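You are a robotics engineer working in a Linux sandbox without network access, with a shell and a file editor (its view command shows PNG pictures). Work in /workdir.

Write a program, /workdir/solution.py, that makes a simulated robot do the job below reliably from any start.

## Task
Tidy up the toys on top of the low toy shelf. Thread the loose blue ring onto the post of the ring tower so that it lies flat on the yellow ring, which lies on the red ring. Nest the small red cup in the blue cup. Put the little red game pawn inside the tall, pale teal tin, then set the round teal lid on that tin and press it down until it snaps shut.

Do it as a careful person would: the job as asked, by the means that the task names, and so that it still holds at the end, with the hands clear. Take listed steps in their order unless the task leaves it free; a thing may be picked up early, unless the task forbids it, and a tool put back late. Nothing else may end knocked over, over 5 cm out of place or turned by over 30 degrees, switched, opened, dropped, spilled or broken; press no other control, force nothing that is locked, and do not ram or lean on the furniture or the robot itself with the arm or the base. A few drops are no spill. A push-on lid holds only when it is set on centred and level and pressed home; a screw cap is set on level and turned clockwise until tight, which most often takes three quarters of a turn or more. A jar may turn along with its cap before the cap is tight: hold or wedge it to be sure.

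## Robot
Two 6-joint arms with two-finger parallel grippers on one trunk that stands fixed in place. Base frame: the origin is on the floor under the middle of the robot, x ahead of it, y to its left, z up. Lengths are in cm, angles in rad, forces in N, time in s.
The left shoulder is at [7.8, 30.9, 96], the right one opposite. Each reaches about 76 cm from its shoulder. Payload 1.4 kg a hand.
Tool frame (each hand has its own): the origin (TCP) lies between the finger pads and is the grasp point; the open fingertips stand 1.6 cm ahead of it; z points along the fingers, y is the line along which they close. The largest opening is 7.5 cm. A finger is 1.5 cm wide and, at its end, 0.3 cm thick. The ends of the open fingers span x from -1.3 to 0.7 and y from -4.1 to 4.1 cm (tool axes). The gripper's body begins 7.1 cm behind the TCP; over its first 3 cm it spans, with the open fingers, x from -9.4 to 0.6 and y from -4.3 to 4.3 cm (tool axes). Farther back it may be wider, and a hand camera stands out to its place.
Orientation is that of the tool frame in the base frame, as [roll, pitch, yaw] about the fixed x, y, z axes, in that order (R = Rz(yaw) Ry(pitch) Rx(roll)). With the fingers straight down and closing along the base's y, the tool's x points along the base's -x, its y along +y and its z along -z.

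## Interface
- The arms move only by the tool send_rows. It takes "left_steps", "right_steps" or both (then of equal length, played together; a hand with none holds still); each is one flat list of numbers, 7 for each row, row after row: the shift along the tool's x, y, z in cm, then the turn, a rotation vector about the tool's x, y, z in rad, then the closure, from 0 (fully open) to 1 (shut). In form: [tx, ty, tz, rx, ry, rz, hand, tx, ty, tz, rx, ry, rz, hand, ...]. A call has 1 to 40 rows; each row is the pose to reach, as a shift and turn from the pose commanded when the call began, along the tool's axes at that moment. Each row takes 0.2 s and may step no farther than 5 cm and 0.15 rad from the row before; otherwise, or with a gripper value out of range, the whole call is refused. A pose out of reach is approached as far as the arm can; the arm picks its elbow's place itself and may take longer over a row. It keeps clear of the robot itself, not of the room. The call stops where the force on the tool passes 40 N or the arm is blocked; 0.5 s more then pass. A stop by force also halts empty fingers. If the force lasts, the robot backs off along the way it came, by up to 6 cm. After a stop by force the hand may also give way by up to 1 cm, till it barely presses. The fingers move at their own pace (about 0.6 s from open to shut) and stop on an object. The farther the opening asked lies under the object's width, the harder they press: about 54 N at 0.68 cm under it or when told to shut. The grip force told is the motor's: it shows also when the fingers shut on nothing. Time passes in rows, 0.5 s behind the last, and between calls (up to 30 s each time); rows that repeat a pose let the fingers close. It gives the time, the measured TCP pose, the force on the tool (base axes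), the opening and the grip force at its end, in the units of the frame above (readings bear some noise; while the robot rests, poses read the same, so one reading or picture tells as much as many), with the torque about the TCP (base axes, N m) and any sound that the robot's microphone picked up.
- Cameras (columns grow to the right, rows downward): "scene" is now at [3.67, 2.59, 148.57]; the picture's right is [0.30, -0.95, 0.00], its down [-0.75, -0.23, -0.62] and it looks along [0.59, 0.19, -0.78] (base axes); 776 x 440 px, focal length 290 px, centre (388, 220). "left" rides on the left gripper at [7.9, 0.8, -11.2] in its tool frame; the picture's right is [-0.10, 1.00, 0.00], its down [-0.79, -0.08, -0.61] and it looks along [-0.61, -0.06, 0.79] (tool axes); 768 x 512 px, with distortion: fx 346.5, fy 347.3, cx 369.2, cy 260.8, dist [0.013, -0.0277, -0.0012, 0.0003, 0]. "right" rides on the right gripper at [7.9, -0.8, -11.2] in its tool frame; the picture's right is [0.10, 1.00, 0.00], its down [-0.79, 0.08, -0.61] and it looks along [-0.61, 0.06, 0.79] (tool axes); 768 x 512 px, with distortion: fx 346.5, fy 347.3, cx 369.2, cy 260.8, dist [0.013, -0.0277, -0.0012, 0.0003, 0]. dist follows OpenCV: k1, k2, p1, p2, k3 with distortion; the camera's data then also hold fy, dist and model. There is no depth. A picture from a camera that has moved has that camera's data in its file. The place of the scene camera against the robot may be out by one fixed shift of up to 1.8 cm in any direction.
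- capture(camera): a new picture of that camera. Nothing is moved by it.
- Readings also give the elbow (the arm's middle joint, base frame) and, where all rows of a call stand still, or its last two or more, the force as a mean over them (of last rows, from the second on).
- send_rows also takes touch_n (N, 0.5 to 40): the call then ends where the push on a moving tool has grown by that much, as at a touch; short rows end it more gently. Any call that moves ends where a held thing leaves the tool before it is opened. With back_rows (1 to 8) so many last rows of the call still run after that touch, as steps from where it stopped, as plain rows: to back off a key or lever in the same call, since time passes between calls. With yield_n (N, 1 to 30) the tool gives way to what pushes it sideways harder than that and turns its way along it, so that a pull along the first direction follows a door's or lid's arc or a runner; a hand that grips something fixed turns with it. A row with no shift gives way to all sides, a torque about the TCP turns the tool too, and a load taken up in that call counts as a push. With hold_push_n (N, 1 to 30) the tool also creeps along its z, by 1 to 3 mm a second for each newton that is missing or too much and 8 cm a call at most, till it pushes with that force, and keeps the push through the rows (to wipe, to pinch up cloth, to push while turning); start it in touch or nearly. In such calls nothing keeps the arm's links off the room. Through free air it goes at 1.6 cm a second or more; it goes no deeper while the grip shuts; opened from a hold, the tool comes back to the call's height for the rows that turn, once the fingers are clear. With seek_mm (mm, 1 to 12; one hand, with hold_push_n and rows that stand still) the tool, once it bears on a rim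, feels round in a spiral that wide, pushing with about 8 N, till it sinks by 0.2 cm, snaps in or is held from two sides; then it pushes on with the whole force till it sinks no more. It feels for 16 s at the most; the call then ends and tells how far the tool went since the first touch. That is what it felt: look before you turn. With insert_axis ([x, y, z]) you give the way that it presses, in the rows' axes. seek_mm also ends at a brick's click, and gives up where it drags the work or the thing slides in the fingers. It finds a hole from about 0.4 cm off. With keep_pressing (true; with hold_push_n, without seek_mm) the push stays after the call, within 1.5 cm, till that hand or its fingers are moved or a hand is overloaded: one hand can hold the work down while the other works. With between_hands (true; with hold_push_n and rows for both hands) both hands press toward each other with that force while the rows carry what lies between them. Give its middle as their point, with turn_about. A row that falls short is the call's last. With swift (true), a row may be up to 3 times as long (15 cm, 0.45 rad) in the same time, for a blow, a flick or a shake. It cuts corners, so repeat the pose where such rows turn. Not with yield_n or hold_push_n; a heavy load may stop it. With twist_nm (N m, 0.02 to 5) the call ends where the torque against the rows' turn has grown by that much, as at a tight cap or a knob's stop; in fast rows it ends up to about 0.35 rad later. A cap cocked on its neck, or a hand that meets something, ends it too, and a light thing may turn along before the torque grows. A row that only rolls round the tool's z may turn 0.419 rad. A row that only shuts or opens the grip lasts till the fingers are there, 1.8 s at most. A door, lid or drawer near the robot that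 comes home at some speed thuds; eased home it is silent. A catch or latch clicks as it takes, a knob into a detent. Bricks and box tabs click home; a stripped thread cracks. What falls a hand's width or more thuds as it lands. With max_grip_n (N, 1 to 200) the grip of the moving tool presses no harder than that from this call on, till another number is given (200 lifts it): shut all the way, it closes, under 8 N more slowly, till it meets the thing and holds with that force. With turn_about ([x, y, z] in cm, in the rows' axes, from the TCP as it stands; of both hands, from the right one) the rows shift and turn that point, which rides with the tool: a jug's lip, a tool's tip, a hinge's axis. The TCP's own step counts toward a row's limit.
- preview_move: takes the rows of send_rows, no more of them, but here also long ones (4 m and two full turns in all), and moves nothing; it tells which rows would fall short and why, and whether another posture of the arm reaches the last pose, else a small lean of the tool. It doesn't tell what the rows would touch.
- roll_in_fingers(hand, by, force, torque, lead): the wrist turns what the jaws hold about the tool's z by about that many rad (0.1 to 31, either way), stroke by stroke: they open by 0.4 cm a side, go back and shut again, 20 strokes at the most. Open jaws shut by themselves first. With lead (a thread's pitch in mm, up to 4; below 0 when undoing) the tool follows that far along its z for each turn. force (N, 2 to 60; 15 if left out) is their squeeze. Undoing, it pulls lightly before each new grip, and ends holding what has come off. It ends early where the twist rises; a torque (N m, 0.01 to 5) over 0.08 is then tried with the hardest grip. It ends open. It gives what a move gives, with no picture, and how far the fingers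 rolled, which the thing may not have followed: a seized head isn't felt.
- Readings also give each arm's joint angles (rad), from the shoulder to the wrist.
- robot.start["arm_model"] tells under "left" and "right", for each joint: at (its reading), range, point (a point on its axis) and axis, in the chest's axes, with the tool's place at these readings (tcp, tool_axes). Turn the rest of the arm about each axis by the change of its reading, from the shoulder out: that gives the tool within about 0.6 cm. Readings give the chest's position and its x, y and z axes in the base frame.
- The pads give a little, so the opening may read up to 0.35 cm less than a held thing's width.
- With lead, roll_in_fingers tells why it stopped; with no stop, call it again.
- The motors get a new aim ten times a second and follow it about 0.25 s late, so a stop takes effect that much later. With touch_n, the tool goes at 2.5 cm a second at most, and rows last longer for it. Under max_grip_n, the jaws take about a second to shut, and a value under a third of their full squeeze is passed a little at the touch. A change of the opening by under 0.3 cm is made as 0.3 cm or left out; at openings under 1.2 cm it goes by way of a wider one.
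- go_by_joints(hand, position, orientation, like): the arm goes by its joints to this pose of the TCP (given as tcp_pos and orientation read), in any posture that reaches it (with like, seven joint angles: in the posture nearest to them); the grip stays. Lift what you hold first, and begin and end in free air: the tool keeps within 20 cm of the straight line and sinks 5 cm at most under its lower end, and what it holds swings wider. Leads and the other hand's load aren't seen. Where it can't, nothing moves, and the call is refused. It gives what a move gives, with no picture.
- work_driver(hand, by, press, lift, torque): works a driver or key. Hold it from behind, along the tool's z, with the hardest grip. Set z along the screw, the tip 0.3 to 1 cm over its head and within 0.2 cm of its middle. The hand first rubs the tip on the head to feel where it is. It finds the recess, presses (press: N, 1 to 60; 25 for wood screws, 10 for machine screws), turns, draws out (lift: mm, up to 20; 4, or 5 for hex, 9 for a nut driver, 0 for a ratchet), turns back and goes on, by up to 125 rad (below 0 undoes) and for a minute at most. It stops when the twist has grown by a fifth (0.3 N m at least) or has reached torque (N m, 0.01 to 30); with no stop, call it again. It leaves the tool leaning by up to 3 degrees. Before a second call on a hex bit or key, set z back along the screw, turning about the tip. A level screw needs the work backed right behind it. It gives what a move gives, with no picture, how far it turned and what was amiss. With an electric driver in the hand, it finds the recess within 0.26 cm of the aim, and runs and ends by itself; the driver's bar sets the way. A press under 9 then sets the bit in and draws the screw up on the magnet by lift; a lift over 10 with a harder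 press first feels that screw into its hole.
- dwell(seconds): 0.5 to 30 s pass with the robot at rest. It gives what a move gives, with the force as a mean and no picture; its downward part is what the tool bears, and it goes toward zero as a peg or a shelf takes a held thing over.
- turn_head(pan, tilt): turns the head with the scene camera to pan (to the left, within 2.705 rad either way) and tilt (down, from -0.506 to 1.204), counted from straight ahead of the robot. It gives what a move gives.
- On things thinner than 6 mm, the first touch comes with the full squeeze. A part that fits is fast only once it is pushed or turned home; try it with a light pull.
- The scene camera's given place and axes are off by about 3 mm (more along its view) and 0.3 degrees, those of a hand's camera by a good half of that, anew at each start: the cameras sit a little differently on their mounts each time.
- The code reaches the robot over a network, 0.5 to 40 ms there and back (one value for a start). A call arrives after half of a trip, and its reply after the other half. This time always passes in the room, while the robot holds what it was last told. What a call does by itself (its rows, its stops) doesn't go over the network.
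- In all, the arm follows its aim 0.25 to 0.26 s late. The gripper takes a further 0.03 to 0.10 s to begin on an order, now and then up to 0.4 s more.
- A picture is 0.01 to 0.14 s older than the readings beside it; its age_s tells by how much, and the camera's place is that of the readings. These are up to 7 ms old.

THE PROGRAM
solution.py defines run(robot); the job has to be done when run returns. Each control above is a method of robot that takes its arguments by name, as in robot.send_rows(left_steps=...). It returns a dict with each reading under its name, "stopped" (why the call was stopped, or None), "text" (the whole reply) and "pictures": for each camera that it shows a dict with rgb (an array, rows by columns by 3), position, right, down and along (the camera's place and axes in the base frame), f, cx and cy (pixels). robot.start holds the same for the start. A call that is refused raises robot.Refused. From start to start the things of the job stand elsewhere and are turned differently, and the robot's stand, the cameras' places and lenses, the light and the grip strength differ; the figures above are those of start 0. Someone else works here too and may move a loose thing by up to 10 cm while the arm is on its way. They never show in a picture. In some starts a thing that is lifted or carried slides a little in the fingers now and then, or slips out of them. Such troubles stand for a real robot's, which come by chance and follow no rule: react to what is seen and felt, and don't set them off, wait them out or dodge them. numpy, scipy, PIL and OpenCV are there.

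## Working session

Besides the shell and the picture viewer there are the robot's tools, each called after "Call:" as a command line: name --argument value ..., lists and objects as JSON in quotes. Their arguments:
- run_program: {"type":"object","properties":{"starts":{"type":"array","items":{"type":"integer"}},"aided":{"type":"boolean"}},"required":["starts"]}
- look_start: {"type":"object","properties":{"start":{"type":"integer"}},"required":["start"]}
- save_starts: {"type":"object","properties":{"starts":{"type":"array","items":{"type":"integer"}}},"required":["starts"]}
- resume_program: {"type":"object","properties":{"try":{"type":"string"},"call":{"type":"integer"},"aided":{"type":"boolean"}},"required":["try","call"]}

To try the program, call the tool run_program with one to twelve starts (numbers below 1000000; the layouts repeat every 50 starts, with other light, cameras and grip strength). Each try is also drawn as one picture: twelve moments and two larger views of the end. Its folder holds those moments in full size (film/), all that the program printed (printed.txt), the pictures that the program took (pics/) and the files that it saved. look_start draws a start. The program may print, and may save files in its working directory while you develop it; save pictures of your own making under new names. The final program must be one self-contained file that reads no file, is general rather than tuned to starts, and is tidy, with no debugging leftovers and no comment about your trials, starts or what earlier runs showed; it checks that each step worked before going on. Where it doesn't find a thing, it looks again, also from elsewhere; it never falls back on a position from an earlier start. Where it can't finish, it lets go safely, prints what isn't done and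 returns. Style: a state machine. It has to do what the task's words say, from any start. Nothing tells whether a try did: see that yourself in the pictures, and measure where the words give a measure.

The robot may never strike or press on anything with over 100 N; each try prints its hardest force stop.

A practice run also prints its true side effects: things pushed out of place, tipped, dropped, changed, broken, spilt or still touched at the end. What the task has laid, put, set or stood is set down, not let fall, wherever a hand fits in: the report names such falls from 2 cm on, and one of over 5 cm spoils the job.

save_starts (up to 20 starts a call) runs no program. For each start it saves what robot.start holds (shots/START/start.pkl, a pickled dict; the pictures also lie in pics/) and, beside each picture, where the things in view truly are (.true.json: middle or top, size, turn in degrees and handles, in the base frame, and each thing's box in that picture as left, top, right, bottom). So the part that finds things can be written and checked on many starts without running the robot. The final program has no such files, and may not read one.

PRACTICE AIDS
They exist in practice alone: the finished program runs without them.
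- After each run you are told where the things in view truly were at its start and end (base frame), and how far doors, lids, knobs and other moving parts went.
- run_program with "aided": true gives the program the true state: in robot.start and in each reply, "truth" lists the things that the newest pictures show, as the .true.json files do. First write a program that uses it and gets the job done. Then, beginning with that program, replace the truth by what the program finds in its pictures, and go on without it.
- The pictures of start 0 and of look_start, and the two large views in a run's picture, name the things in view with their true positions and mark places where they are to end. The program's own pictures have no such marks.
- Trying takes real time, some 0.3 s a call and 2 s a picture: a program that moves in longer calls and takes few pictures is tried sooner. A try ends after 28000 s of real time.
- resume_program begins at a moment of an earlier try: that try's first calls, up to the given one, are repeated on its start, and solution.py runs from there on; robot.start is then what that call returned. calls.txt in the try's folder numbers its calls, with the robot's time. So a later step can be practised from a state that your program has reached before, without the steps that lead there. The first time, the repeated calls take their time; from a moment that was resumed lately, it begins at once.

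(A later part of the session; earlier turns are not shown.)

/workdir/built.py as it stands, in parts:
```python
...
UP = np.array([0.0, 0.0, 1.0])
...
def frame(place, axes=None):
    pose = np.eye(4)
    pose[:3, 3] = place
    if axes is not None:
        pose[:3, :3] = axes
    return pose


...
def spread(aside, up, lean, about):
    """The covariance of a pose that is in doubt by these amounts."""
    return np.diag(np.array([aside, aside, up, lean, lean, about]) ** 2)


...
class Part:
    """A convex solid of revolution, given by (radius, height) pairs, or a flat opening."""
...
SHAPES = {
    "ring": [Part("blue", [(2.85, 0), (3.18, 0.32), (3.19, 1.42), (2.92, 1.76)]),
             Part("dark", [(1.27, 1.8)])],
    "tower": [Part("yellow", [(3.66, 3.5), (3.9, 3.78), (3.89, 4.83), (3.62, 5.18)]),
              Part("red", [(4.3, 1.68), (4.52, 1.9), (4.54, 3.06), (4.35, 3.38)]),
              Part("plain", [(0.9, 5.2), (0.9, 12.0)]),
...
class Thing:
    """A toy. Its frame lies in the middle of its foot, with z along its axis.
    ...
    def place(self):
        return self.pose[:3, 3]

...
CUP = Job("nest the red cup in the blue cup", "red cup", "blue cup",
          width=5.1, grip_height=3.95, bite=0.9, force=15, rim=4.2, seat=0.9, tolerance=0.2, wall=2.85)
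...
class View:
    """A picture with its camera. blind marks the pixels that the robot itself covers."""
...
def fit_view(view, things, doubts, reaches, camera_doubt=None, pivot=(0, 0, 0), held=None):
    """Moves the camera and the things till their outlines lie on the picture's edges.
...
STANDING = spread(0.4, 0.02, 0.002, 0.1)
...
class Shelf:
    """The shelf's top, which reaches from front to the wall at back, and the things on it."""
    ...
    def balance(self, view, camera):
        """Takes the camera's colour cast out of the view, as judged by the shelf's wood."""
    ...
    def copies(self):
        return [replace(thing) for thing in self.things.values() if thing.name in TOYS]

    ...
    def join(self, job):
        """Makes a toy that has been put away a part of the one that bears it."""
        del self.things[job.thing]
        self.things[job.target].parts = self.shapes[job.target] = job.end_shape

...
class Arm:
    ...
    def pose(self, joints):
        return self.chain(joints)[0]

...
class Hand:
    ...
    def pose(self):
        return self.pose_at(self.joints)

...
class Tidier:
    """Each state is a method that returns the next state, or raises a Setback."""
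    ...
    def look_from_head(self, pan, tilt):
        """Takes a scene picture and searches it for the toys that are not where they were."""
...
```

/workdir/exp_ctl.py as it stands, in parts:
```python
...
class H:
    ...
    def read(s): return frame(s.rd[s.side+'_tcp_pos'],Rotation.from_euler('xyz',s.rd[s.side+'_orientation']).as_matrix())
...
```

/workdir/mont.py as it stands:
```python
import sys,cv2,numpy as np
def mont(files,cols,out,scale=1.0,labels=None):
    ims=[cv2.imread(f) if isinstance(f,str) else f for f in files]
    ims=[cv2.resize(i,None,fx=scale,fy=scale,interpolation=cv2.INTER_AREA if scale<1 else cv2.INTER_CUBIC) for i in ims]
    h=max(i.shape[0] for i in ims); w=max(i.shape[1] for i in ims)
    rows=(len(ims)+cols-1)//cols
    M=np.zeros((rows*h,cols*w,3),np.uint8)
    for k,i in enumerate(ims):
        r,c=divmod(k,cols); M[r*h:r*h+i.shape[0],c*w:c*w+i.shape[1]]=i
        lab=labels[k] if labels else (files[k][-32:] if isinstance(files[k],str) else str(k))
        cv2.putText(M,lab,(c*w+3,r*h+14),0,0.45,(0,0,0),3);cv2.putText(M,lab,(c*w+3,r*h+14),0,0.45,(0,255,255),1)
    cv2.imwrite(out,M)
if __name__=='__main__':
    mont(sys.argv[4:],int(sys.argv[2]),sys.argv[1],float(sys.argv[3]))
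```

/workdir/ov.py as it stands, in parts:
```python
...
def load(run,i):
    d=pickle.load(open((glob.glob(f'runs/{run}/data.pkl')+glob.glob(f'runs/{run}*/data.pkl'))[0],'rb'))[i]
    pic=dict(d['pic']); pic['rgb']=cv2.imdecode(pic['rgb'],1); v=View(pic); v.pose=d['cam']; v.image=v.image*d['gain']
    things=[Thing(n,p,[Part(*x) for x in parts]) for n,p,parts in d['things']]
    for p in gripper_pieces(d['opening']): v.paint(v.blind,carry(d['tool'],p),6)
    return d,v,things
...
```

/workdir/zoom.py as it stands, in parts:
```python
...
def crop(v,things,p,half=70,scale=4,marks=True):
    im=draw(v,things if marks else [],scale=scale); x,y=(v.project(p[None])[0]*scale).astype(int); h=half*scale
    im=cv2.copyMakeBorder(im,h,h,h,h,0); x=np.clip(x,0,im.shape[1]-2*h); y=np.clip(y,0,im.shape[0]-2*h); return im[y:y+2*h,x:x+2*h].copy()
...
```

```bash
cd /workdir; cat src/h_tidier.py
```

```text
# ----------------------------------------------------------------------------- the state machine

HEAD_POSES = [(0.0, 1.0), (0.3, 0.85), (-0.3, 1.15)]
SEARCH_SPOTS = [(depth, side) for side in (0, 18, 36, -18, -36) for depth in (9, 20)]
VIEW_SLANTS = (0, 0, 0.7, -0.7)
HELD_FAST = spread(0.04, 0.04, 0.006, 0.006)
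SLID = spread(0.4, 0.4, 0.08, 0.08)
LID_SHIFTS = (0, 0, 0.15, -0.15, 0, 0.3, -0.3)
MOST_SETBACKS = 9


class State(Enum):
    SURVEY = auto()
    CHOOSE = auto()
    SEARCH = auto()
    INSPECT = auto()
    PLAN = auto()
    REACH = auto()
    GRASP = auto()
    CARRY = auto()
    LOWER = auto()
    SEAT = auto()
    PRESS = auto()
    LIFT_OFF = auto()
    RELEASE = auto()
    CHECK = auto()
    RECOVER = auto()
    SET_DOWN = auto()
    GIVE_UP = auto()
    DONE = auto()


class Tidier:
    """Each state is a method that returns the next state, or raises a Setback."""

    def __init__(self, robot):
        self.robot = robot
        self.hands = [Hand(robot, side) for side in ("left", "right")]
        self.hand = self.hands[0]
        self.shelf = self.view = None
        self.job = self.plan_made = self.stance = self.grip = self.slipped_at = None
        self.pushes, self.is_in_line, self.lid_is_shut = 0, False, False
        self.done, self.missed, self.setbacks = set(), set(), Counter()

    def run(self):
        state = State.SURVEY
        while state is not State.DONE:
            try:
                state = getattr(self, state.name.lower())()
            except (Setback, self.robot.Refused, np.linalg.LinAlgError) as setback:
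                print(f"{state.name}: {setback}")
                self.setbacks[self.job] += 1
                state = State.RECOVER if self.setbacks[self.job] < 2 * MOST_SETBACKS else State.GIVE_UP
        for job in JOBS:
            print(f"{'Done' if job in self.done else 'NOT done'}: {job.wording}")

    # ---- seeing

    def look(self, *needed, wary=False):
        """Takes a picture with the working hand and updates its pose, its grip and the things.

        Tells which things have been moved. A needed one has to show; if wary, so has any in view.
        """
        hand, shelf, before = self.hand, self.shelf, dict(self.shelf.things)
        view = self.view = hand.view()
        shelf.balance(view, hand.side)
        leans = [0] if hand.has_looked else [0, -0.07, 0.07]
        fit, things, camera = max((self.fit_hand_view(view, [a, b, 0]) for a in leans for b in leans),
                                  key=lambda outcome: outcome[0].confirmed)
        lost = []
        if doubted := self.doubted(fit.matches):
            view.pose = camera if fit.confirmed > 60 else hand.pose @ hand.mount
            shelf.search(view, doubted, sure=0.8)
            lost = [name for name in doubted if name not in shelf.things and fit.matches[name].share < 0.2]
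            shelf.things = before | shelf.things
            fit, things, camera = self.fit_hand_view(view, change_to(view.pose, hand.pose @ hand.mount)[3:])
        seen = {name for name, match in fit.matches.items() if match.is_fair}
        shelf.things.update({thing.name: thing for thing in things if thing.name in seen})
        if seen:
            hand.learn(camera @ inverse(hand.mount), fit.doubt)
        view.pose = hand.pose @ hand.mount
        if self.grip is not None and (self.fit_grip(view) or self.job is PAWN):
            seen.add(self.job.thing)
        for name in [*needed, *(name for name in lost if wary and name not in self.missed)]:
            if name not in seen:
                self.missed.add(name)
                if self.job and name == self.job.thing:
                    shelf.things.pop(name, None)
                raise Setback(f"the {name} does not show where it should be")
        return [name for name, thing in before.items() if length(shelf.things[name].middle - thing.middle) > 2
                or length(shelf.things[name].axis - thing.axis) > 0.4]

    def doubted(self, matches):
        """The things that don't fit a hand's view as they should. The job's own has to fit well."""
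        least = dict.fromkeys(matches, 0.35)
        if self.job is not None:
            least[self.job.thing] = 0.7
            if self.shelf.is_at_target(self.job):
                least[self.job.target] = 0
        return [name for name, match in matches.items() if match.expected > 20 and match.share < least[name]]

    def fit_hand_view(self, view, lean):
        """Fits copies of the things to a hand's view, starting with the tool turned by lean."""
        hand = self.hand
        tool = nudged(hand.pose, np.r_[0, 0, 0, lean])
        view.pose = tool @ hand.mount
        things = self.shelf.copies()
        standing = STANDING if hand.has_looked else ON_SHELF / 4
        doubts = {thing.name: LOOSE if thing.is_loose else standing for thing in things}
        held = None
        if self.grip is not None:
            held = Thing(self.job.thing, tool @ self.grip)
            things.append(held)
        reaches = (24, 16, 10, 6, 4, 3, 3) if hand.has_looked else (40, 30, 20, 12, 8, 5, 3, 3)
        return fit_view(view, things, doubts, reaches, hand.pose_doubt(), tool[:3, 3], held), things, view.pose

    def fit_grip(self, view):
        """Refines how the thing sits in the fingers, or finds it anew where it has slid."""
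        name, others = self.job.thing, self.shelf.things.values()
        kept, slid = (Thing(name, self.hand.pose @ self.grip) for _ in range(2))
        fit_view(view, [slid, *others], {name: SLID}, (24, 16, 10, 6, 4))
        outcomes = []
        for held, trust in ((kept, 1.0), (slid, 0.85)):
            held.parts = [replace(part, look=part.look and "plain") for part in held.parts]
            match = fit_view(view, [held, *others], {name: HELD_FAST}, (4, 3, 3)).matches[name]
            outcomes.append((trust * match.confirmed, match, held))
        _, match, held = max(outcomes, key=lambda outcome: outcome[0])
        if match.is_fair:
            self.grip = inverse(self.hand.pose) @ held.pose
        return match.is_fair

    def sees_into_tin(self):
        """Whether a new picture has the tin's dark opening where it belongs."""
        tin, lid = self.shelf.things["tin"], Thing("lid", self.hand.pose @ self.grip)
        _, _, offsets = measure(self.hand.view(), replace(tin, parts=tin.parts[:1]), [lid], 12)
        return np.isfinite(offsets).sum() > 0.4 * len(offsets)

    def look_from_head(self, pan, tilt):
        """Takes a scene picture and searches it for the toys that are not where they were."""
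        self.robot.turn_head(pan=pan, tilt=tilt)
        view = View(self.robot.capture(camera="scene")["pictures"]["scene"])
        self.shelf = shelf = self.shelf or Shelf(view)
        shelf.balance(view, "scene")
        if "plant" not in shelf.things:
            shelf.find_plant(view)
        things = shelf.copies()
        fit = fit_view(view, things, {thing.name: STANDING for thing in things}, (8, 5, 3, 3),
                       spread(1.5, 1.5, 0.007, 0.007), view.pose[:3, 3])
        kept = {thing.name for thing in things if fit.matches[thing.name].share > 0.5 and not thing.is_loose
                and length(thing.place - shelf.things[thing.name].place) < 1}
        shelf.search(view, [name for name in self.toys_out() if name not in kept], sure=0.5)

    def toys_out(self):
        """The toys that are neither put away nor in the hand."""
        away = [job.thing for job in JOBS if job in self.done or (job is self.job and self.grip is not None)]
        return [name for name in TOYS if name not in away]

    def missing(self):
        return [name for name in self.toys_out() if name not in self.shelf.things]

    def is_met(self):
        """Whether the job's thing is where it belongs, by all that has been seen and heard."""
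        job, shelf = self.job, self.shelf
        if not shelf.is_at_target(job):
            return False
        if job in (PAWN, LID):
            return job is PAWN or self.lid_is_shut
        thing = shelf.things[job.thing]
        miss = thing.place - shelf.seated(job).place
        return length(miss[:2]) < 1.0 and miss[2] < 1.1 and thing.tilt < 0.25

    # ---- moving

    @property
    def planner(self):
        return Planner(self.shelf, self.hand)

    @property
    def load(self):
        """Points of the held thing in the tool frame."""
        return None if self.grip is None else Thing(self.job.thing, self.grip).points

    def use(self, hand):
        if hand is not self.hand:
            self.park()
            self.hand = hand

    def travel(self, joints, watching=True):
        """Goes there over the toys. False where it halts because one of them has been moved."""
        for stop in self.planner.route(joints, self.load):
            self.hand.swing_to(stop, pace=2.5 if self.grip is None else 1.6)
            if self.grip is not None:
                self.check_grip()
            if watching and self.look(wary=True):
                return False
        return True

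    def park(self):
        parked = PARKED * [self.hand.inward, 1, 1, 1, 1, 1]
        if np.abs(self.hand.joints - parked).max() > 0.1:
            self.travel(parked, watching=False)

    def go_and_see(self, thing):
        """Looks at the thing from above with the hand that is best placed, or that holds a toy.

        After each setback it looks from another side.
        """
        hands = self.hands if self.grip is None else [self.hand]
        slant = VIEW_SLANTS[int(self.setbacks[self.job]) % len(VIEW_SLANTS)]
        stance, hand = max(((Planner(self.shelf, hand).view_stance(thing, slant), hand) for hand in hands),
                           key=lambda pair: pair[0].merit + (pair[1] is self.hand))
        if stance.pose is not None:
            self.use(hand)
            self.travel(hand.joints_for(stance.pose), watching=False)
        self.look()

    def is_over_target(self, pose):
        target = self.shelf.things.get(self.job.target)
        return target is not None and length((pose[:3, 3] - target.place)[:2]) < target.radius + 1

    def rise(self):
        """Lifts the hand a little. Over the target it goes straight up till it is above the rim."""
        hand = self.hand
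        lowest = carry(hand.pose, finger_points(0) if self.grip is None else self.load)[:, 2].min()
        if self.is_over_target(hand.pose):
            hand.slide_to(shifted(hand.pose, UP * max(SHELF_TOP + self.job.rim + RUN_UP - lowest, 0)))
        elif lowest < TRAVEL_HEIGHT - 3:
            hand.slide_to(backed(shifted(hand.pose, UP), 3))

    def pick_pose(self):
        return grasp_pose(self.shelf, self.job, self.plan_made.tilt, self.plan_made.heading)

    def place_pose(self, height):
        """The tool's pose that has the held thing's foot so high above the target's foot."""
        hold = self.stance.hold if self.job is PAWN else self.grip
        return tool_for(hold, self.shelf.things[self.job.target].place + UP * height, self.stance.heading)

    def line_up(self, goal, way, aside, up, *needed):
        """Approaches the goal till a picture shows the hand no farther aside and up or down from it.

        False where a thing has been moved.
        """
        for attempt in range(5):
            self.hand.approach(goal(), way)
            if self.look(*needed):
                return False
            miss = change_to(goal(), self.hand.pose)
            if length(miss[:2]) < aside * (1 + 0.35 * attempt) and abs(miss[2]) < up + 0.06 * attempt:
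                return True
        raise Setback(f"the hand does not come into line with the {needed[-1]}")

    def holds(self):
        return -0.7 < self.hand.reading("gripper_width") - self.job.width < 0.4

    def check_grip(self):
        if not self.holds():
            raise Setback(f"the fingers do not hold the {self.job.thing} "
                          f"(opening {self.hand.reading('gripper_width')} cm)")

    def has_snapped(self):
        self.lid_is_shut |= self.job is LID and "snap" in self.hand.sounds
        return self.job is LID and self.lid_is_shut

    # ---- the states

    def survey(self):
        """With the arms out of the way, finds the toys."""
        if self.shelf is None:
            for hand in self.hands:
                hand.reset_aim()
                hand.swing_to(np.r_[hand.joints[0], PARKED[1:]])
                hand.swing_to(PARKED * [hand.inward, 1, 1, 1, 1, 1])
        else:
            self.park()
        for head_pose in HEAD_POSES:
            self.look_from_head(*head_pose)
            if not self.missing():
                break
        for hand in self.hands:
            if not hand.has_looked:
                self.use(hand)
                self.travel(OVERLOOKING * [hand.inward, 1, 1, 1, 1, 1], watching=False)
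                self.look()
                self.park()
        return State.CHOOSE

    def choose(self):
        """Takes up the next job that is still to do."""
        left = [job for job in JOBS if job not in self.done and self.setbacks[job] < MOST_SETBACKS
                and (job is not LID or PAWN in self.done)]
        if not left:
            self.park()
            return State.DONE
        if self.job is not left[0]:
            self.job, self.slipped_at = left[0], None
        if {self.job.thing, self.job.target} & set(self.missing()):
            return State.SEARCH
        is_upset = self.shelf.things[self.job.thing].has_fallen or self.shelf.is_at_target(self.job)
        return State.INSPECT if is_upset else State.PLAN

    def search(self):
        """Looks for what the job lacks with the hands' cameras: at its target, then all over the shelf.

        A pawn that has slipped out right over the tin and lies nowhere else is in the tin.
        """
        job, shelf = self.job, self.shelf
        spots = [Thing("pawn", frame([shelf.front + depth, side, SHELF_TOP])) for depth, side in SEARCH_SPOTS]
        for spot in [thing for thing in shelf.copies() if thing.name == job.target] + spots:
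            self.go_and_see(spot)
            shelf.search(self.view, self.missing(), sure=0.8)
            if job.thing in shelf.things and job.target in shelf.things:
                return State.CHOOSE
        if job is PAWN and self.slipped_at is not None and self.is_over_target(self.slipped_at):
            shelf.things[job.thing] = shelf.seated(job)
            return State.CHECK
        self.setbacks[job] += 2
        raise Setback(f"not to be found: {', '.join(self.missing())}")

    def inspect(self):
        """Takes a close look at a thing that seems to have fallen over or to be on its target."""
        self.go_and_see(self.shelf.things[self.job.thing])
        return State.CHECK if self.is_met() else State.PLAN

    def plan(self):
        self.plan_made = plan_job(self.shelf, self.hands, self.job)
        self.use(self.plan_made.hand)
        return State.REACH

    def reach(self):
        """Brings the open fingers round the thing, looking at it on the way."""
        hand, name, way = self.hand, self.job.thing, way_back(self.pick_pose())
        hand.set_fingers(self.job.opening)
        arrived = (self.travel(hand.joints_for(backed(self.pick_pose(), STAND_OFF)))
                   and self.line_up(lambda: backed(self.pick_pose(), RUN_UP), way, 0.6, 0.8, name)
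                   and self.line_up(self.pick_pose, way, 0.25, 0.3, name))
        if not arrived:
            self.setbacks[self.job] += 0.5
        return State.GRASP if arrived else State.CHOOSE

    def grasp(self):
        """Shuts the fingers on the thing and lifts it."""
        hand, job = self.hand, self.job
        hand.set_fingers(0, job.force)
        self.check_grip()
        self.grip = inverse(hand.pose) @ self.shelf.things.pop(job.thing).pose
        self.grip[1, 3] = 0
        hand.sounds, self.pushes, self.lid_is_shut = "", 0, False
        self.rise()
        self.check_grip()
        self.look(job.thing)
        return State.CARRY

    def carry(self):
        """Takes the thing to above its target."""
        self.stance = self.planner.place_stance(self.job, self.grip)
        if self.stance.pose is None or self.stance.merit < -6:
            self.setbacks[self.job] += 1
            return State.SET_DOWN
        above = self.place_pose(self.job.rim + HOVER + RUN_UP)
        if not self.travel(self.hand.joints_for(above)):
            return self.carry_anew()
        return State.SEAT if self.job is LID else State.LOWER

    def carry_anew(self):
        self.setbacks[self.job] += 0.5
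        return State.CARRY if self.setbacks[self.job] < MOST_SETBACKS else State.SET_DOWN

    def lower(self):
        """Lines the thing up over the target's rim, and lowers it as far as the fingers can go."""
        hand, job = self.hand, self.job
        if not self.line_up(lambda: self.place_pose(job.rim + HOVER), UP, job.tolerance, 0.7, job.thing, job.target):
            return self.carry_anew()
        for height in np.linspace(job.rim, self.stance.height, int((job.rim - self.stance.height) / 2.5) + 2)[1:]:
            hand.slide_to(self.place_pose(height), pace=0.5)
            if change_to(hand.pose, self.place_pose(height))[2] > 1.3:
                raise Setback(f"the {job.thing} does not go down")
        self.check_grip()
        if job.target in self.look(job.target):
            raise Setback(f"the {job.target} has been moved")
        return State.RELEASE

    def seat(self):
        """Sets the lid on the middle of the rim, or a little beside it where it has not gone home there."""
        hand, job = self.hand, self.job
        for _ in range(3):
            if hand.leeway(self.place_pose(job.rim + RUN_UP)) < 0.02:
                return self.carry_anew()
            hand.slide_to(self.place_pose(job.rim + RUN_UP))
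            if self.look(job.thing, job.target):
                return self.carry_anew()
            if length(change_to(self.place_pose(job.rim + RUN_UP), hand.pose) * [1, 1, 0, 20, 20, 0]) < 0.6:
                break
        shift = LID_SHIFTS[int(self.pushes)]
        goal = shifted(self.place_pose(job.rim - 0.2), turn(self.stance.heading * UP) @ [shift, 0, 0])
        hand.approach(goal, UP)
        hand.trim[2] = 0
        self.is_in_line = length(change_to(goal, hand.pose)[:2]) < job.tolerance
        self.check_grip()
        return State.PRESS

    def press(self):
        """Pushes harder and harder till the lid has snapped, then eases off. One set askew is spared."""
        self.pushes += 1 if self.is_in_line else 0.5
        for force in (6, 11, 15, 19, 24) if self.is_in_line else (6, 11, 15):
            if force < 15 or not self.has_snapped():
                with suppress(Setback):
                    self.hand.push_down(force)
                self.check_grip()
        self.hand.push_down(2)
        return State.RELEASE if self.has_snapped() else State.LIFT_OFF

    def lift_off(self):
        """Lifts a lid that has not snapped. If the tin comes along, it is shut after all."""
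        hand, start = self.hand, self.hand.pose
        hand.slide_to(self.place_pose(self.job.rim + RUN_UP), pace=0.5)
        self.check_grip()
        if self.has_snapped() or not self.sees_into_tin():
            self.lid_is_shut = True
            hand.slide_to(start, pace=0.4)
            return State.PRESS
        if self.pushes >= len(LID_SHIFTS):
            raise Setback("the lid does not snap shut")
        return State.SEAT

    def release(self):
        """Opens the fingers and draws them away."""
        hand, job = self.hand, self.job
        clear = self.place_pose(job.rim + HOVER) if job is PAWN else shifted(hand.pose, 2.5 * UP)
        hand.set_fingers(job.release_opening)
        self.grip, self.slipped_at, self.shelf.things[job.thing] = None, None, self.shelf.seated(job)
        hand.slide_to(clear)
        hand.slide_to(backed(hand.pose, 4))
        if job is PAWN:
            self.look(job.target)
            self.shelf.search(self.view, [job.thing], sure=0.8)
        else:
            self.look(job.thing)
        return State.CHECK

    def check(self):
        """Ticks the job off if the thing is where it belongs."""
        if not self.is_met():
            raise Setback(f"the {self.job.thing} does not sit right on the {self.job.target}")
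        self.shelf.join(self.job)
        self.done.add(self.job)
        return State.SURVEY

    def recover(self):
        """Gets the hand free after a setback, and takes stock of what it holds."""
        hand, job = self.hand, self.job
        if job is None:
            return State.SURVEY
        hand.take(self.robot.dwell(seconds=1.0))
        if self.grip is not None and not self.holds():
            self.grip, self.slipped_at = None, hand.pose @ self.grip
        if self.grip is None:
            if hand.opening == 0:
                hand.set_fingers(job.release_opening)
            self.rise()
            return State.SURVEY
        if self.has_snapped():
            return State.RELEASE
        self.rise()
        if self.setbacks[job] % 3 >= 2 or self.setbacks[job] >= MOST_SETBACKS or self.pushes >= len(LID_SHIFTS):
            return State.SET_DOWN
        self.go_and_see(self.shelf.things[job.target])
        return State.CARRY

    def set_down(self):
        """Sets the held thing on the shelf, to be taken anew. A fallen cup tips upright there."""
        hand, job = self.hand, self.job
        stance = self.planner.rest_stance(job, self.grip)
        if stance.pose is None:
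            return State.GIVE_UP
        self.travel(hand.joints_for(backed(stance.pose, STAND_OFF)), watching=False)
        if self.look():
            raise Setback("a toy has been moved")
        lowest = carry(stance.pose, self.load)[:, 2].min()
        hand.approach(shifted(stance.pose, UP * (SHELF_TOP - lowest)), way_back(stance.pose))
        foot = (hand.pose @ self.grip)[:2, 3]
        hand.set_fingers(job.opening)
        self.grip, self.shelf.things[job.thing] = None, Thing(job.thing, frame([*foot, SHELF_TOP]))
        hand.slide_to(backed(hand.pose, STAND_OFF))
        return State.SURVEY

    def give_up(self):
        """Lowers what the hand holds till it rests on something, lets go and draws the hand away."""
        hand = self.hand
        with suppress(Setback, self.robot.Refused):
            if self.grip is not None:
                way_down = SHELF_TOP - carry(hand.pose, self.load)[:, 2].min()
                hand.send([shifted(hand.aim, way_down * UP)], touch_n=10)
        with suppress(Setback, self.robot.Refused):
            self.grip = None
            hand.set_fingers(FULL_OPENING)
            hand.slide_to(backed(hand.pose, STAND_OFF))
            if self.shelf is not None:
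                self.park()
        return State.DONE


def run(robot):
    Tidier(robot).run()
```

```bash
cd /workdir; cat hooks.py perch.py t_perch.py t_nest.py ov.py zoom.py summ.py; ls runs | tail -20
```

```text
# ---- development hooks
import pickle, sys
np.set_printoptions(precision=2, suppress=True, linewidth=200)
_NAMES={('tower ring',6.4):'ring',('ring tower',11.0):'tower',('stacking cup',5.2):'red cup',('stacking cup',6.0):'blue cup',('game pawn',2.6):'pawn',('tea caddy',10.0):'tin',('tea caddy lid',10.4):'lid'}
_LOG=open('log.txt','w'); _DATA=[]; _CALLS=[]; _T=[0.0]; _TRUTH={}; _LAST={}
def _log(*a): print('%6.1f'%_T[0],*a,file=_LOG,flush=True)
class _Robot:
    def __init__(s,r): s._r=r; s.start=r.start; s.Refused=r.Refused
    def __getattr__(s,n):
        f=getattr(s._r,n)
        def call(**k):
            rep=f(**k); _T[0]=rep.get('t',_T[0]); _LAST['rep']=rep
            _CALLS.append((n,k,{a:b for a,b in rep.items() if a not in('pictures','truth')},_LAST.get('aim')))
            if rep.get('pictures'): _LAST['pic']=list(rep['pictures'].values())[0]
            for t in rep.get('truth') or []:
                nm=_NAMES.get((t['name'],t['size'][0]))
                if nm and 'centre' in t: _TRUTH[nm]=np.r_[t['centre'][:2],t['foot_top_z'][0],t['tilt']]
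            extra={a:b for a,b in rep.items() if 'sound' in a or 'heard' in a}
            if rep.get('stopped') or extra: _log('   !',n,rep.get('stopped'),extra)
            return rep
        return call
def _wrap(cls,name,after):
    f=getattr(cls,name)
    def g(self,*a,**k):
        try: r=f(self,*a,**k)
        except Exception as e:
            after(self,a,k,e); raise
        after(self,a,k,r); return r
    setattr(cls,name,g)
def _after_look(s,a,k,r):
    h=s.hand; fit,things,view=_LAST['fit']; n=len(_DATA)
    if s.grip is not None: things=things[:-1]+[Thing(s.job.thing,view.pose@inverse(h.mount)@s.grip)]
    _DATA.append(dict(t=_T[0],pic={**_LAST['pic'],'rgb':cv2.imencode('.jpg',np.asarray(_LAST['pic']['rgb']),[1,97])[1]},cam=view.pose,things=[(t.name,t.pose,[(p.look,p.profile) for p in t.parts]) for t in things],loose=[t.name for t in things if t.is_loose],back=s.shelf.back,tool=h.pose,opening=h.reading('gripper_width'),truth=dict(_TRUTH),mount=h.mount,gain=s.shelf.gains[h.side],job=s.job and s.job.thing,held=s.grip is not None))
    _log('  look',n,h.side,'d',fit.change[:3],np.degrees(fit.change[3:]).round(1),' '.join('%s:%d/%d'%(n,m.confirmed,m.expected) for n,m in fit.matches.items() if m.expected))
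    if s.job:
        j=s.job; tg=s.shelf.things.get(j.target); th=Thing(j.thing,h.pose@s.grip) if s.grip is not None else s.shelf.things.get(j.thing)
        if th and tg:
            _log('       rel',th.place-tg.place,'lean',np.degrees(th.axis[:2]).round(1),'T%.0f'%np.degrees(th.tilt),'L'*th.is_loose,'grip',(inverse(h.pose)@th.pose)[:3,3],'true',_TRUTH[j.thing]-_TRUTH[j.target] if j.thing in _TRUTH and j.target in _TRUTH else '')
def _after_fit(s,a,k,r):
    if not isinstance(r,Exception):
        if s.hand.has_looked or _LAST.get('fitpic') is not a[0] or r[0].confirmed>_LAST['fit'][0].confirmed:
            import copy; _LAST['fit']=(r[0],r[1],copy.copy(a[0])); _LAST['fitpic']=a[0]
_wrap(Tidier,'look',_after_look); _wrap(Tidier,'fit_hand_view',_after_fit)
_wrap(Tidier,'look_from_head',lambda s,a,k,r:_log('  head',' '.join('%s%s%s%s'%(n,t.place[:2].round(1).tolist(),'T%.0f'%np.degrees(t.tilt) if t.tilt>0.1 else '','L%.1f'%(t.place[2]-70) if t.is_loose else '') for n,t in s.shelf.things.items())))
_wrap(Hand,'slide_to',lambda s,a,k,r:_log('    slide miss',change_to(s.pose,a[0])[:3],np.degrees(change_to(s.pose,a[0])[3:]).round(1),'F',s.reading('ft_force'),'w',s.reading('gripper_width')))
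_wrap(Hand,'swing_to',lambda s,a,k,r:_log('    swing',s.side,s.pose[:3,3],'miss',change_to(s.pose,s.pose_at(a[0]))[:3],'w',s.reading('gripper_width')))
_wrap(Hand,'set_fingers',lambda s,a,k,r:_log('    fingers',a,s.reading('gripper_width'),s.reading('grasp_force')))
def _after_state(nm):
    def f(s,a,k,r):
        _log(nm.upper(),'->',r)
        if nm=='plan' and r is State.REACH: p=s.plan_made; _log('  plan',s.job.thing,p.hand.side,'tilt %.0f head %.0f merit %.1f'%(np.degrees(p.tilt),np.degrees(p.heading),p.merit))
        if nm=='carry' and s.stance and s.stance.hold is not None: _log('  stance merit %.1f head %.0f height %.1f'%(s.stance.merit,np.degrees(s.stance.heading),s.stance.height))
    return f
for _s in State:
    if _s is not State.DONE: _wrap(Tidier,_s.name.lower(),_after_state(_s.name.lower()))
_run=run
def run(robot):
    try: _run(_Robot(robot))
    finally: pickle.dump(_DATA,open('data.pkl','wb')); pickle.dump(_CALLS,open('calls.pkl','wb'))

_wrap(Hand,'push_down',lambda s,a,k,r:_log('    push',a,s.pose[:3,3],'F',s.reading('ft_force'),s.sounds))

def _true(s,tag):
    s.robot.capture(camera=s.hand.side); j=s.job; d=_TRUTH[j.thing]-_TRUTH[j.target]; h=s.stance.heading; c,n=np.cos(h),np.sin(h)
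    _log('    @',tag,'along %.2f across %.2f z %.1f tilt %.0f'%(d[0]*c+d[1]*n,-d[0]*n+d[1]*c,d[2],d[3]),'target',_TRUTH[j.target],s.hand.sounds)
_ph=Tidier.press
def _press(s):
    if _TRUTH: _true(s,'set')
    return _ph(s)
Tidier.press=_press

_send=Hand.send
def _send2(s,poses,**k):
    _LAST['aim']=(s.side,s.aim,poses[-1],s.arm.joints(poses[-1]),s.joints); return _send(s,poses,**k)
Hand.send=_send2

_run2=run
def run(robot):
    try: _run2(robot)
    finally:
        if robot.start.get('truth'):
            r=_Robot(robot); _TRUTH.clear(); r.capture(camera='scene'); o=[]
            for j in JOBS:
                if j.thing in _TRUTH and j.target in _TRUTH:
                    d=_TRUTH[j.thing]-_TRUTH[j.target]; o.append('%s %.1f z%.1f t%.0f'%(j.thing,length(d[:2]),d[2],_TRUTH[j.thing][3]))
                else: o.append(j.thing+(' unseen' if j.thing not in _TRUTH else ' at %s'%_TRUTH[j.thing]))
            _log('END',' | '.join(o))

# ---- development: cup only; lets it fall beside the middle of the blue cup a few times
import random
_RD={'n':3}
_lower=Tidier.lower
def _lower2(s):
    if _RD['n']>0:
        _RD['n']-=1; h=s.hand; j=s.job; a=random.uniform(0,6.3); r=random.uniform(0.6,1.3); z=random.uniform(0.5,3)
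        s.line_up(lambda: shifted(s.place_pose(j.rim+z),[r*np.cos(a),r*np.sin(a),0]),UP,0.4,0.7,j.thing,j.target); h.set_fingers(6.3); s.robot.dwell(seconds=2)
        _TRUTH.pop(j.thing,None); s.robot.capture(camera='scene'); s.robot.capture(camera=h.side); _log('   ! DROPPED r %.1f z %.1f'%(r,z),_TRUTH.get(j.thing,0)-_TRUTH[j.target]); s.setbacks[j]=0; h.opening=0; s.check_grip()
    return _lower(s)
Tidier.lower=_lower2
_choose=Tidier.choose
def _choose2(s):
    s.setbacks[RING]=MOST_SETBACKS
    if CUP in s.done or s.setbacks[CUP]>7: s.park(); return State.DONE
    return _choose(s)
Tidier.choose=_choose2
from ov import *
from zoom import crop
import time
ims=[]
for r,i in (('034_start73',23),('034_start73',24)):
    d,v,th=load(r,i); sh=Shelf.__new__(Shelf); sh.back=d['back']; sh.front=sh.back-31; sh.things={t.name:t for t in th}; sh.shapes=dict(SHAPES)
    t0=time.time(); sh.search(v,['red cup'],0.8); x=sh.things.get('red cup')
    print(r,i,'%.1fs'%(time.time()-t0),x and (x.middle-sh.things['blue cup'].place,np.degrees(x.tilt).round(),x.axis),'true',d['truth']['red cup']-d['truth']['blue cup'])
    ims.append(crop(v,list(sh.things.values()),x.middle))
mont(ims,2,'v/ov.png',0.8)
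from ov import *
import os,re,time
def cases():
    for r in sorted(glob.glob('runs/02[3459]_*')):
        if not os.path.exists(r+'/data.pkl'): continue
        D=pickle.load(open(r+'/data.pkl','rb'))
        idx=[i for i,d in enumerate(D) if any(n=='blue cup' and len(p)==2 for n,_,p in d['things'])]
        if not idx or 'NOT' in open(r+'/printed.txt').read() or 'tin' not in [x[0] for x in D[-1]['things']]: continue
        t={int(l.split()[0]):float(l.split()[1]) for l in open(r+'/calls.txt') if l[0].isdigit()}
        d=D[idx[0]]
        sc=sorted(glob.glob(r+'/pics/*_scene.png'))
        yield r,D,idx,sc[-1]
def shelf_of(d):
    sh=Shelf.__new__(Shelf); sh.back=d['back']; sh.front=sh.back-31; sh.shapes=dict(SHAPES); sh.gains={}
    sh.things={n:Thing(n,p,[Part(*x) for x in parts]) for n,p,parts in d['things']}
    sh.things['tower'].parts=sh.shapes['tower']=RING.end_shape
    sh.things['blue cup'].parts=SHAPES['blue cup']; return sh
class R:
    def turn_head(s,**k): pass
    def capture(s,**k): return {'pictures':{'scene':s.pic}}
def verdict(sh,ref):
    b,r=sh.things.get('blue cup'),sh.things.get('red cup')
    if b is None or length(b.place-ref)>1.5: return 'noblue'+('+red' if r else '')
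    if r is None: return 'nored'
    if not sh.is_at_target(CUP): return 'elsewhere'
    m=r.place-sh.seated(CUP).place
    return 'met' if length(m[:2])<0.8 and m[2]<0.7 and r.tilt<0.15 else 'at %s %.2f'%(m,r.tilt)
if __name__=='__main__':
  C={k:Counter() for k in ('scene known','scene unknown','hand known','hand unknown')}; bad=[]
  for r,D,idx,sc in cases():
    o=[]
    for known in (1,0):
        sh=shelf_of(D[-1]); [sh.things.pop(n,None) for n in ('lid','pawn')]; sh.things['tin'].parts=sh.shapes['tin']=LID.end_shape; ref=sh.things['blue cup'].place.copy(); sh.things.pop('red cup',None); sh.things['plant']=Thing('plant',frame([50,60,70]))
        if not known: del sh.things['blue cup']
        T=Tidier.__new__(Tidier); T.robot=R(); T.robot.pic={**json.load(open(sc[:-3]+'json')),'rgb':cv2.imread(sc)[...,::-1]}; T.shelf=sh; T.done={RING,PAWN,LID}; T.job=CUP; T.grip=None
        T.look_from_head(0,0); v=verdict(sh,ref); o.append(v); C['scene '+('known' if known else 'unknown')][v]+=1
    n=0
    for i in [idx[0]-1]+idx:
        d=D[i]
        if d['held'] or n>2 or not any(x[0]=='blue cup' for x in d['things']): continue
        _,v,_=load(r[5:]+'/',i); sh=shelf_of(d); b=sh.things['blue cup']; ref=b.place.copy()
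        if not v.shows(v.project(b.points)).all() or v.depth(b.place)<5: continue
        n+=1
        for known in (1,0):
            sh=shelf_of(d); sh.things.pop('red cup',None)
            if not known: del sh.things['blue cup']
            sh.search(v,['red cup']+['blue cup']*(not known),0.8); w=verdict(sh,ref); o.append(w); C['hand '+('known' if known else 'unknown')][w]+=1
    print(r,o,flush=True)
  for k,c in C.items(): print(k,dict(c))
from dev import *
import sys
def load(run,i):
    d=pickle.load(open((glob.glob(f'runs/{run}/data.pkl')+glob.glob(f'runs/{run}*/data.pkl'))[0],'rb'))[i]
    pic=dict(d['pic']); pic['rgb']=cv2.imdecode(pic['rgb'],1); v=View(pic); v.pose=d['cam']; v.image=v.image*d['gain']
    things=[Thing(n,p,[Part(*x) for x in parts]) for n,p,parts in d['things']]
    for p in gripper_pieces(d['opening']): v.paint(v.blind,carry(d['tool'],p),6)
    return d,v,things
if __name__=='__main__':
    ims=[]
    for i in map(int,sys.argv[2:]):
        d,v,things=load(sys.argv[1],i); im=draw(v,things,scale=1); ims.append(im[:400,60:700].copy())
    mont(ims,2 if len(ims)<5 else 3,'v/ov.png',1.2 if len(ims)<5 else 0.95,labels=sys.argv[2:])
from ov import *
def crop(v,things,p,half=70,scale=4,marks=True):
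    im=draw(v,things if marks else [],scale=scale); x,y=(v.project(p[None])[0]*scale).astype(int); h=half*scale
    im=cv2.copyMakeBorder(im,h,h,h,h,0); x=np.clip(x,0,im.shape[1]-2*h); y=np.clip(y,0,im.shape[0]-2*h); return im[y:y+2*h,x:x+2*h].copy()
if __name__=='__main__':
    ims=[]
    for i in map(int,sys.argv[3:]):
        d,v,th=load(sys.argv[1],i); p=[t for t in th if t.name==sys.argv[2]][0].middle
        ims+=[crop(v,th,p,marks=False),crop(v,th,p)]
    mont(ims,2 if len(ims)<3 else 4,'v/ov.png',1 if len(ims)<3 else 0.7)
import sys,glob,re,pickle,numpy as np
np.set_printoptions(precision=1,suppress=True,linewidth=200)
for pat in sys.argv[1:]:
  for d in sorted(glob.glob(f'runs/{pat}*'),key=lambda x:(x.split('_')[0],int(x.split('start')[1]))):
    L=open(d+'/log.txt').read().split('\n'); o=[]; looks=0
    for l in L:
        m=re.match(r'\s*([\d.]+) (\s*)(.*)',l)
        if not m: continue
        t,ind,x=m.groups()
        if x.startswith('look'): looks+=1
        if x.startswith('plan'): w=x.split(); o.append('['+w[1][:4]+' '+w[-7][0]+w[-5]+']')
        elif x.startswith('!'): o.append('!'+t+x[1:].replace('send_rows','').replace('None','').replace("{'heard':",'').replace('{}','')[:70])
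        elif x.startswith("END"): o.append("\n      "+x)
        elif not ind and '-> State.' not in x: o.append('<'+t+' '+x[:90]+'>')
        elif x.startswith('CARRY -> State.CARRY') or x.startswith('REACH -> State.CHOOSE') or x.startswith('LOWER -> State.CARRY') or x.startswith('SEAT -> State.CARRY') or x.startswith('SET_DOWN') or x.startswith('SEARCH') or x.startswith('INSPECT') or x.startswith("LIFT_OFF") or x.startswith('GIVE'): o.append('~'+t+x[:5])
    P=open(d+'/printed.txt').read()
    print(d[5:],'done',P.count('Done:'),'looks',looks,' '.join(o), P[-400:] if 'Traceback' in P else '')
034_start100
034_start110
034_start114
034_start119
034_start123
034_start129
034_start135
034_start73
034_start86
034_start87
034_start88
034_start89
035_start1
035_start10
035_start14
035_start20
035_start23
035_start30
035_start35
035_start4
```

```bash
cd /workdir; python summ.py 035; ls runs/035_start1 runs/035_start1/pics | head -80; head -30 runs/035_start1/calls.txt; cat dev.py
```

```text
035_start1 done 0 looks 48 [red l54] !71.9 DROPPED r 0.6 z 1.5 [-0.2  0.1  1.9 37. ] ~93.1INSPE [red l58] !130.7 DROPPED r 0.6 z 2.4 [ 0.  -0.2  1.3 35. ] <197.6 SEARCH -> not to be found: blue cup> <269.2 SEARCH -> not to be found: blue cup> ~304.9SEARC [red l18] ~312.3REACH 
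      END ring at [41.6  8.7 70.   0. ] | red cup at [41.1 -5.8 71.3 35. ] | pawn 19.0 z0.0 t0 | lid unseen 
035_start4 done 1 looks 12 [red l38] !67.7 DROPPED r 1.1 z 0.7 [-0.1 -0.1  1.   4. ] ~87.6INSPE 
      END ring at [41.2 20.3 70.   0. ] | red cup at [57.   1.7 71.   4. ] | pawn 17.5 z0.0 t0 | lid unseen 
035_start10 done 1 looks 12 [red l58] !70.5 DROPPED r 0.8 z 1.8 [0.1 0.  1.  2. ] ~89.8INSPE 
      END ring at [47.1  3.4 70.   0. ] | red cup at [59.9  5.7 71.   2. ] | pawn 19.3 z0.0 t0 | lid unseen 
035_start14 done 1 looks 48 [red r58] ~47.2REACH [red l54] !94.9 DROPPED r 0.8 z 0.8 [-0.3 -0.3  3.  15. ] ~119.5SEARC ~131.1INSPE [red r22] !160.3 DROPPED r 1.3 z 2.8 [ 0.2  0.1  1.4 31. ] ~177.1INSPE [red r22] !205.6 DROPPED r 0.8 z 1.3 [-0.3 -0.1  1.7 29. ] ~223.1INSPE [red r52] 
      END ring at [47.9 -4.1 70.   0. ] | red cup at [ 52.5 -17.9  71.2   1. ] | pawn 19.0 z0.0 t0 | lid unseen 
035_start20 done 0 looks 41 [red l38] !70.2 DROPPED r 1.0 z 2.6 [-0.1  0.2  1.3 35. ] <134.7 SEARCH -> not to be found: blue cup> <197.8 SEARCH -> not to be found: blue cup> <264.1 SEARCH -> not to be found: blue cup> 
      END ring at [42.9  8.7 70.   0. ] | red cup at [39.1 -2.1 71.3 35. ] | pawn 18.5 z0.0 t0 | lid unseen 
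035_start23 done 1 looks 12 [red l54] !64.5 DROPPED r 1.0 z 0.9 [-0.1 -0.5  3.5 11. ] ~85.6INSPE 
      END ring at [48.9 15.4 70.   0. ] | red cup at [58.2  3.  71.   4. ] | pawn 25.3 z0.0 t0 | lid unseen 
035_start30 done 0 looks 58 [red l50] !75.2 DROPPED r 0.8 z 2.0 [ 0.1 -0.1  1.5 38. ] <140.6 SEARCH -> not to be found: blue cup> ~195.3SEARC [red r38] ~210.3REACH ~213.1INSPE [red r38] <221.4 REACH -> the red cup does not show where it should be> ~281.6SEARC [red r42] <301.8 REACH -> the red cup does not show where it should be> ~357.2SEARC ~360.7INSPE [red r4] ~375.3REACH [red r22] <380.1 REACH -> the blue cup does not show where it should be> 
      END ring 17.1 z0.0 t0 | red cup at [36.1  0.9 71.5 38. ] | pawn 17.2 z0.0 t0 | lid unseen 
035_start35 done 1 looks 54 [red l58] !77.0 DROPPED r 1.2 z 2.5 [ 0.1  0.2  1.9 35. ] ~102.1SEARC ~114.2INSPE [red r28] !145.6 DROPPED r 1.2 z 0.8 [ 0.3 -0.1  1.4 31. ] ~188.7SEARC ~201.9INSPE [red r34] !230.7 DROPPED r 1.1 z 1.7 [ 0.  -0.3  1.9 31. ] ~273.3SEARC ~286.2INSPE [red r58] 
      END ring at [50.6 -4.3 70.   0. ] | red cup at [ 57.2 -14.5  71.    2. ] | pawn 29.1 z0.0 t0 | lid unseen 
runs/035_start1:
calls.pkl
calls.txt
data.pkl
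film
film.png
log.txt
pics
printed.txt
solution.py

runs/035_start1/pics:
000_left.json
000_left.png
000_right.json
000_right.png
000_scene.json
000_scene.png
010_scene.json
010_scene.png
013_left.json
013_left.png
017_right.json
017_right.png
023_left.json
023_left.png
026_left.json
026_left.png
028_left.json
028_left.png
030_left.json
030_left.png
034_left.json
034_left.png
037_left.json
037_left.png
039_left.json
039_left.png
042_left.json
042_left.png
045_left.json
045_left.png
049_left.json
049_left.png
053_scene.json
053_scene.png
054_left.json
054_left.png
063_scene.json
063_scene.png
066_left.json
066_left.png
070_left.json
070_left.png
072_left.json
072_left.png
074_left.json
074_left.png
077_left.json
077_left.png
080_left.json
080_left.png
084_left.json
084_left.png
086_left.json
086_left.png
089_left.json
089_left.png
091_left.json
091_left.png
094_left.json
094_left.png
098_scene.json
098_scene.png
099_left.json
099_left.png
107_scene.json
107_scene.png
109_scene.json
109_scene.png
1 0.8 s go_by_joints
2 3.1 s send_rows
3 4.5 s send_rows
4 5.2 s go_by_joints
5 7.5 s send_rows
6 11.5 s send_rows
7 12.6 s turn_head
8 12.7 s capture
9 17.7 s send_rows
10 17.8 s capture
11 23.2 s send_rows
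12 27.6 s send_rows
13 27.6 s capture
14 33.0 s send_rows
15 34.2 s send_rows
16 38.4 s send_rows
17 38.4 s capture
18 43.6 s send_rows
19 43.7 s capture
20 45.7 s send_rows
21 45.7 s capture
22 47.6 s send_rows
23 47.6 s capture
24 50.4 s send_rows
25 52.6 s send_rows
26 52.6 s capture
27 55.5 s send_rows
28 55.5 s capture
29 59.2 s send_rows
30 59.2 s capture
import glob,json,pickle,sys
src=''.join(open(f).read() for f in sorted(glob.glob('/workdir/src/*.py')))
open('/workdir/built.py','w').write(src)
from built import *
from mont import mont
np.set_printoptions(precision=2,suppress=True,linewidth=170)
NAMES={('tower ring',6.4):'ring',('tower ring',7.8):'tower',('stacking cup',5.2):'red cup',('stacking cup',6.0):'blue cup',('game pawn',2.6):'pawn',('tea caddy',10.0):'tin',('tea caddy lid',10.4):'lid'}
def truth_things(lst):
    T={}
    for t in lst:
        n=NAMES.get((t['name'],t['size'][0]))
        if n and 'centre' in t: T[n]=np.array([*t['centre'][:2],70. if n=='tower' else t['foot_top_z'][0]])
    return T
def shot_truth(s):
    T={}
    for c in ('scene','left','right'): T.update(truth_things(json.load(open(f'/workdir/shots/{s}/pics/000_{c}.true.json'))['things']))
    return T
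def shot(s): return pickle.load(open(f'/workdir/shots/{s}/start.pkl','rb'))
def rdpose(rd,k): return frame(rd[k+'_tcp_pos'],Rotation.from_euler('xyz',rd[k+'_orientation']).as_matrix())
def draw(view,things,scale=2,reach=3):
    im=cv2.resize(np.clip(view.image[...,::-1],0,255).astype(np.uint8),None,fx=scale,fy=scale,interpolation=cv2.INTER_CUBIC)
    P=lambda p:tuple(np.round((p+0.5)*scale-0.5).astype(int).tolist())
    cs,_=cv2.findContours(cv2.resize(view.blind,None,fx=scale,fy=scale),cv2.RETR_LIST,cv2.CHAIN_APPROX_SIMPLE); cv2.drawContours(im,cs,-1,(255,0,255),1)
    for t in things:
        pts,nor,off=measure(view,t,things,reach)[:3]
        for p,o in zip(view.project(pts),off):
            cv2.circle(im,P(p),1,(0,0,255) if not np.isfinite(o) else (0,255,0) if abs(o)<1 else (0,255,255),-1)
    return im
```

```bash
cd /workdir; cat > t_perch2.py <<'EOF'
from ov import *
from zoom import crop
import os,re,time
def cases(pats=('035_*','034_start73')):
  for pat in pats:
    for r in sorted(glob.glob('runs/'+pat)):
        D=pickle.load(open(r+'/data.pkl','rb')); log=open(r+'/log.txt').read().split('\n')
        T={int(l.split()[0]):float(l.split()[1]) for l in open(r+'/calls.txt') if l[0].isdigit()}
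        drops=[(float(l.split()[0]),l[l.index('['):]) for l in log if 'DROPPED' in l]
        if not drops: continue
        sc=sorted(glob.glob(r+'/pics/*_scene.png'))
        for t,txt in drops:
            before=[d for d in D if d['t']<t][-1]
            pics=[s for s in sc if T.get(int(os.path.basename(s)[:3]),0)>t+3]
            after=[i for i,d in enumerate(D) if d['t']>t+3]
            yield r,t,txt,before,pics[:3],D,after
def shelf_of(d):
    sh=Shelf.__new__(Shelf); sh.back=d['back']; sh.front=sh.back-31; sh.shapes=dict(SHAPES); sh.gains={}
    sh.things={n:Thing(n,p,[Part(*x) for x in parts]) for n,p,parts in d['things'] if n!='red cup'}
    sh.things['plant']=Thing('plant',frame([50,70,70])); return sh
class R:
    def turn_head(s,**k): pass
    def capture(s,**k): return {'pictures':{'scene':s.pic}}
def say(sh,ref):
    b,r=sh.things.get('blue cup'),sh.things.get('red cup')
    return 'blue %s red %s'%(b and (b.place-ref).round(1), r and ((r.middle-ref).round(1),int(np.degrees(r.tilt)),r.is_loose))
if __name__=='__main__':
  ims=[]
  for r,t,txt,d,pics,D,after in cases():
    sh=shelf_of(d); ref=sh.things['blue cup'].place.copy()
    pic={**json.load(open(pics[0][:-3]+'json')),'rgb':cv2.imread(pics[0])[...,::-1]}
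    v=View(pic); sh.balance(v,'scene'); th=sh.copies()
    fit=fit_view(v,th,{x.name:STANDING for x in th},(8,5,3,3),spread(1.5,1.5,0.007,0.007),v.pose[:3,3]); m=fit.matches['blue cup']
    ims.append(crop(v,th,ref+2*UP,half=25,scale=5))
    o=[]
    for known in (1,0):
        sh=shelf_of(d)
        if not known: del sh.things['blue cup']
        T=Tidier.__new__(Tidier); T.robot=R(); T.robot.pic=pic; T.shelf=sh; T.done=set(); T.job=CUP; T.grip=None
        T.look_from_head(0,0); o.append(say(sh,ref))
    print(r[5:],t,txt,'%.1f/%d'%(m.confirmed,m.expected),'%.2f'%m.share,'|',' | '.join(o),flush=True)
  mont(ims,5,'v/ov.png',1)
EOF
python t_perch2.py
```

```text
035_start1 71.9 [-0.2  0.1  1.9 37. ] 10.0/17 0.59 | blue [0. 0. 0.] red None | blue [-0.2  0.2 -0. ] red None
035_start1 130.7 [ 0.  -0.2  1.3 35. ] 8.8/18 0.49 | blue [-0.2  0.1  0. ] red (array([-0.2,  0.2,  4.9]), 28, True) | blue [-0.4  0.3 -0. ] red (array([-0.4,  0.4,  4.9]), 28, True)
035_start10 70.5 [0.1 0.  1.  2. ] 8.0/16 0.50 | blue [-0.2  0.3 -0. ] red None | blue [-0.2  0.4 -0. ] red None
035_start14 94.9 [-0.3 -0.3  3.  15. ] 6.5/19 0.34 | blue None red None | blue None red None
035_start14 160.3 [ 0.2  0.1  1.4 31. ] 9.3/19 0.49 | blue None red None | blue [ 0.2 -0.  -0. ] red None
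035_start14 205.6 [-0.3 -0.1  1.7 29. ] 8.8/19 0.46 | blue None red None | blue None red None
035_start20 70.2 [-0.1  0.2  1.3 35. ] 7.3/16 0.45 | blue None red None | blue None red (array([1.1, 1. , 2.4]), 86, False)
035_start23 64.5 [-0.1 -0.5  3.5 11. ] 8.0/16 0.50 | blue None red None | blue None red None
035_start30 75.2 [ 0.1 -0.1  1.5 38. ] 7.9/21 0.37 | blue None red None | blue None red None
035_start35 77.0 [ 0.1  0.2  1.9 35. ] 5.8/16 0.36 | blue None red None | blue None red None
035_start35 145.6 [ 0.3 -0.1  1.4 31. ] 6.3/16 0.40 | blue None red None | blue None red None
035_start35 230.7 [ 0.  -0.3  1.9 31. ] 6.4/16 0.40 | blue None red None | blue None red None
035_start4 67.7 [-0.1 -0.1  1.   4. ] 8.6/16 0.54 | blue [0. 0. 0.] red (array([-0. ,  0.3,  3. ]), 1, True) | blue [ 0.   0.3 -0. ] red (array([0. , 0.3, 3. ]), 1, True)
```

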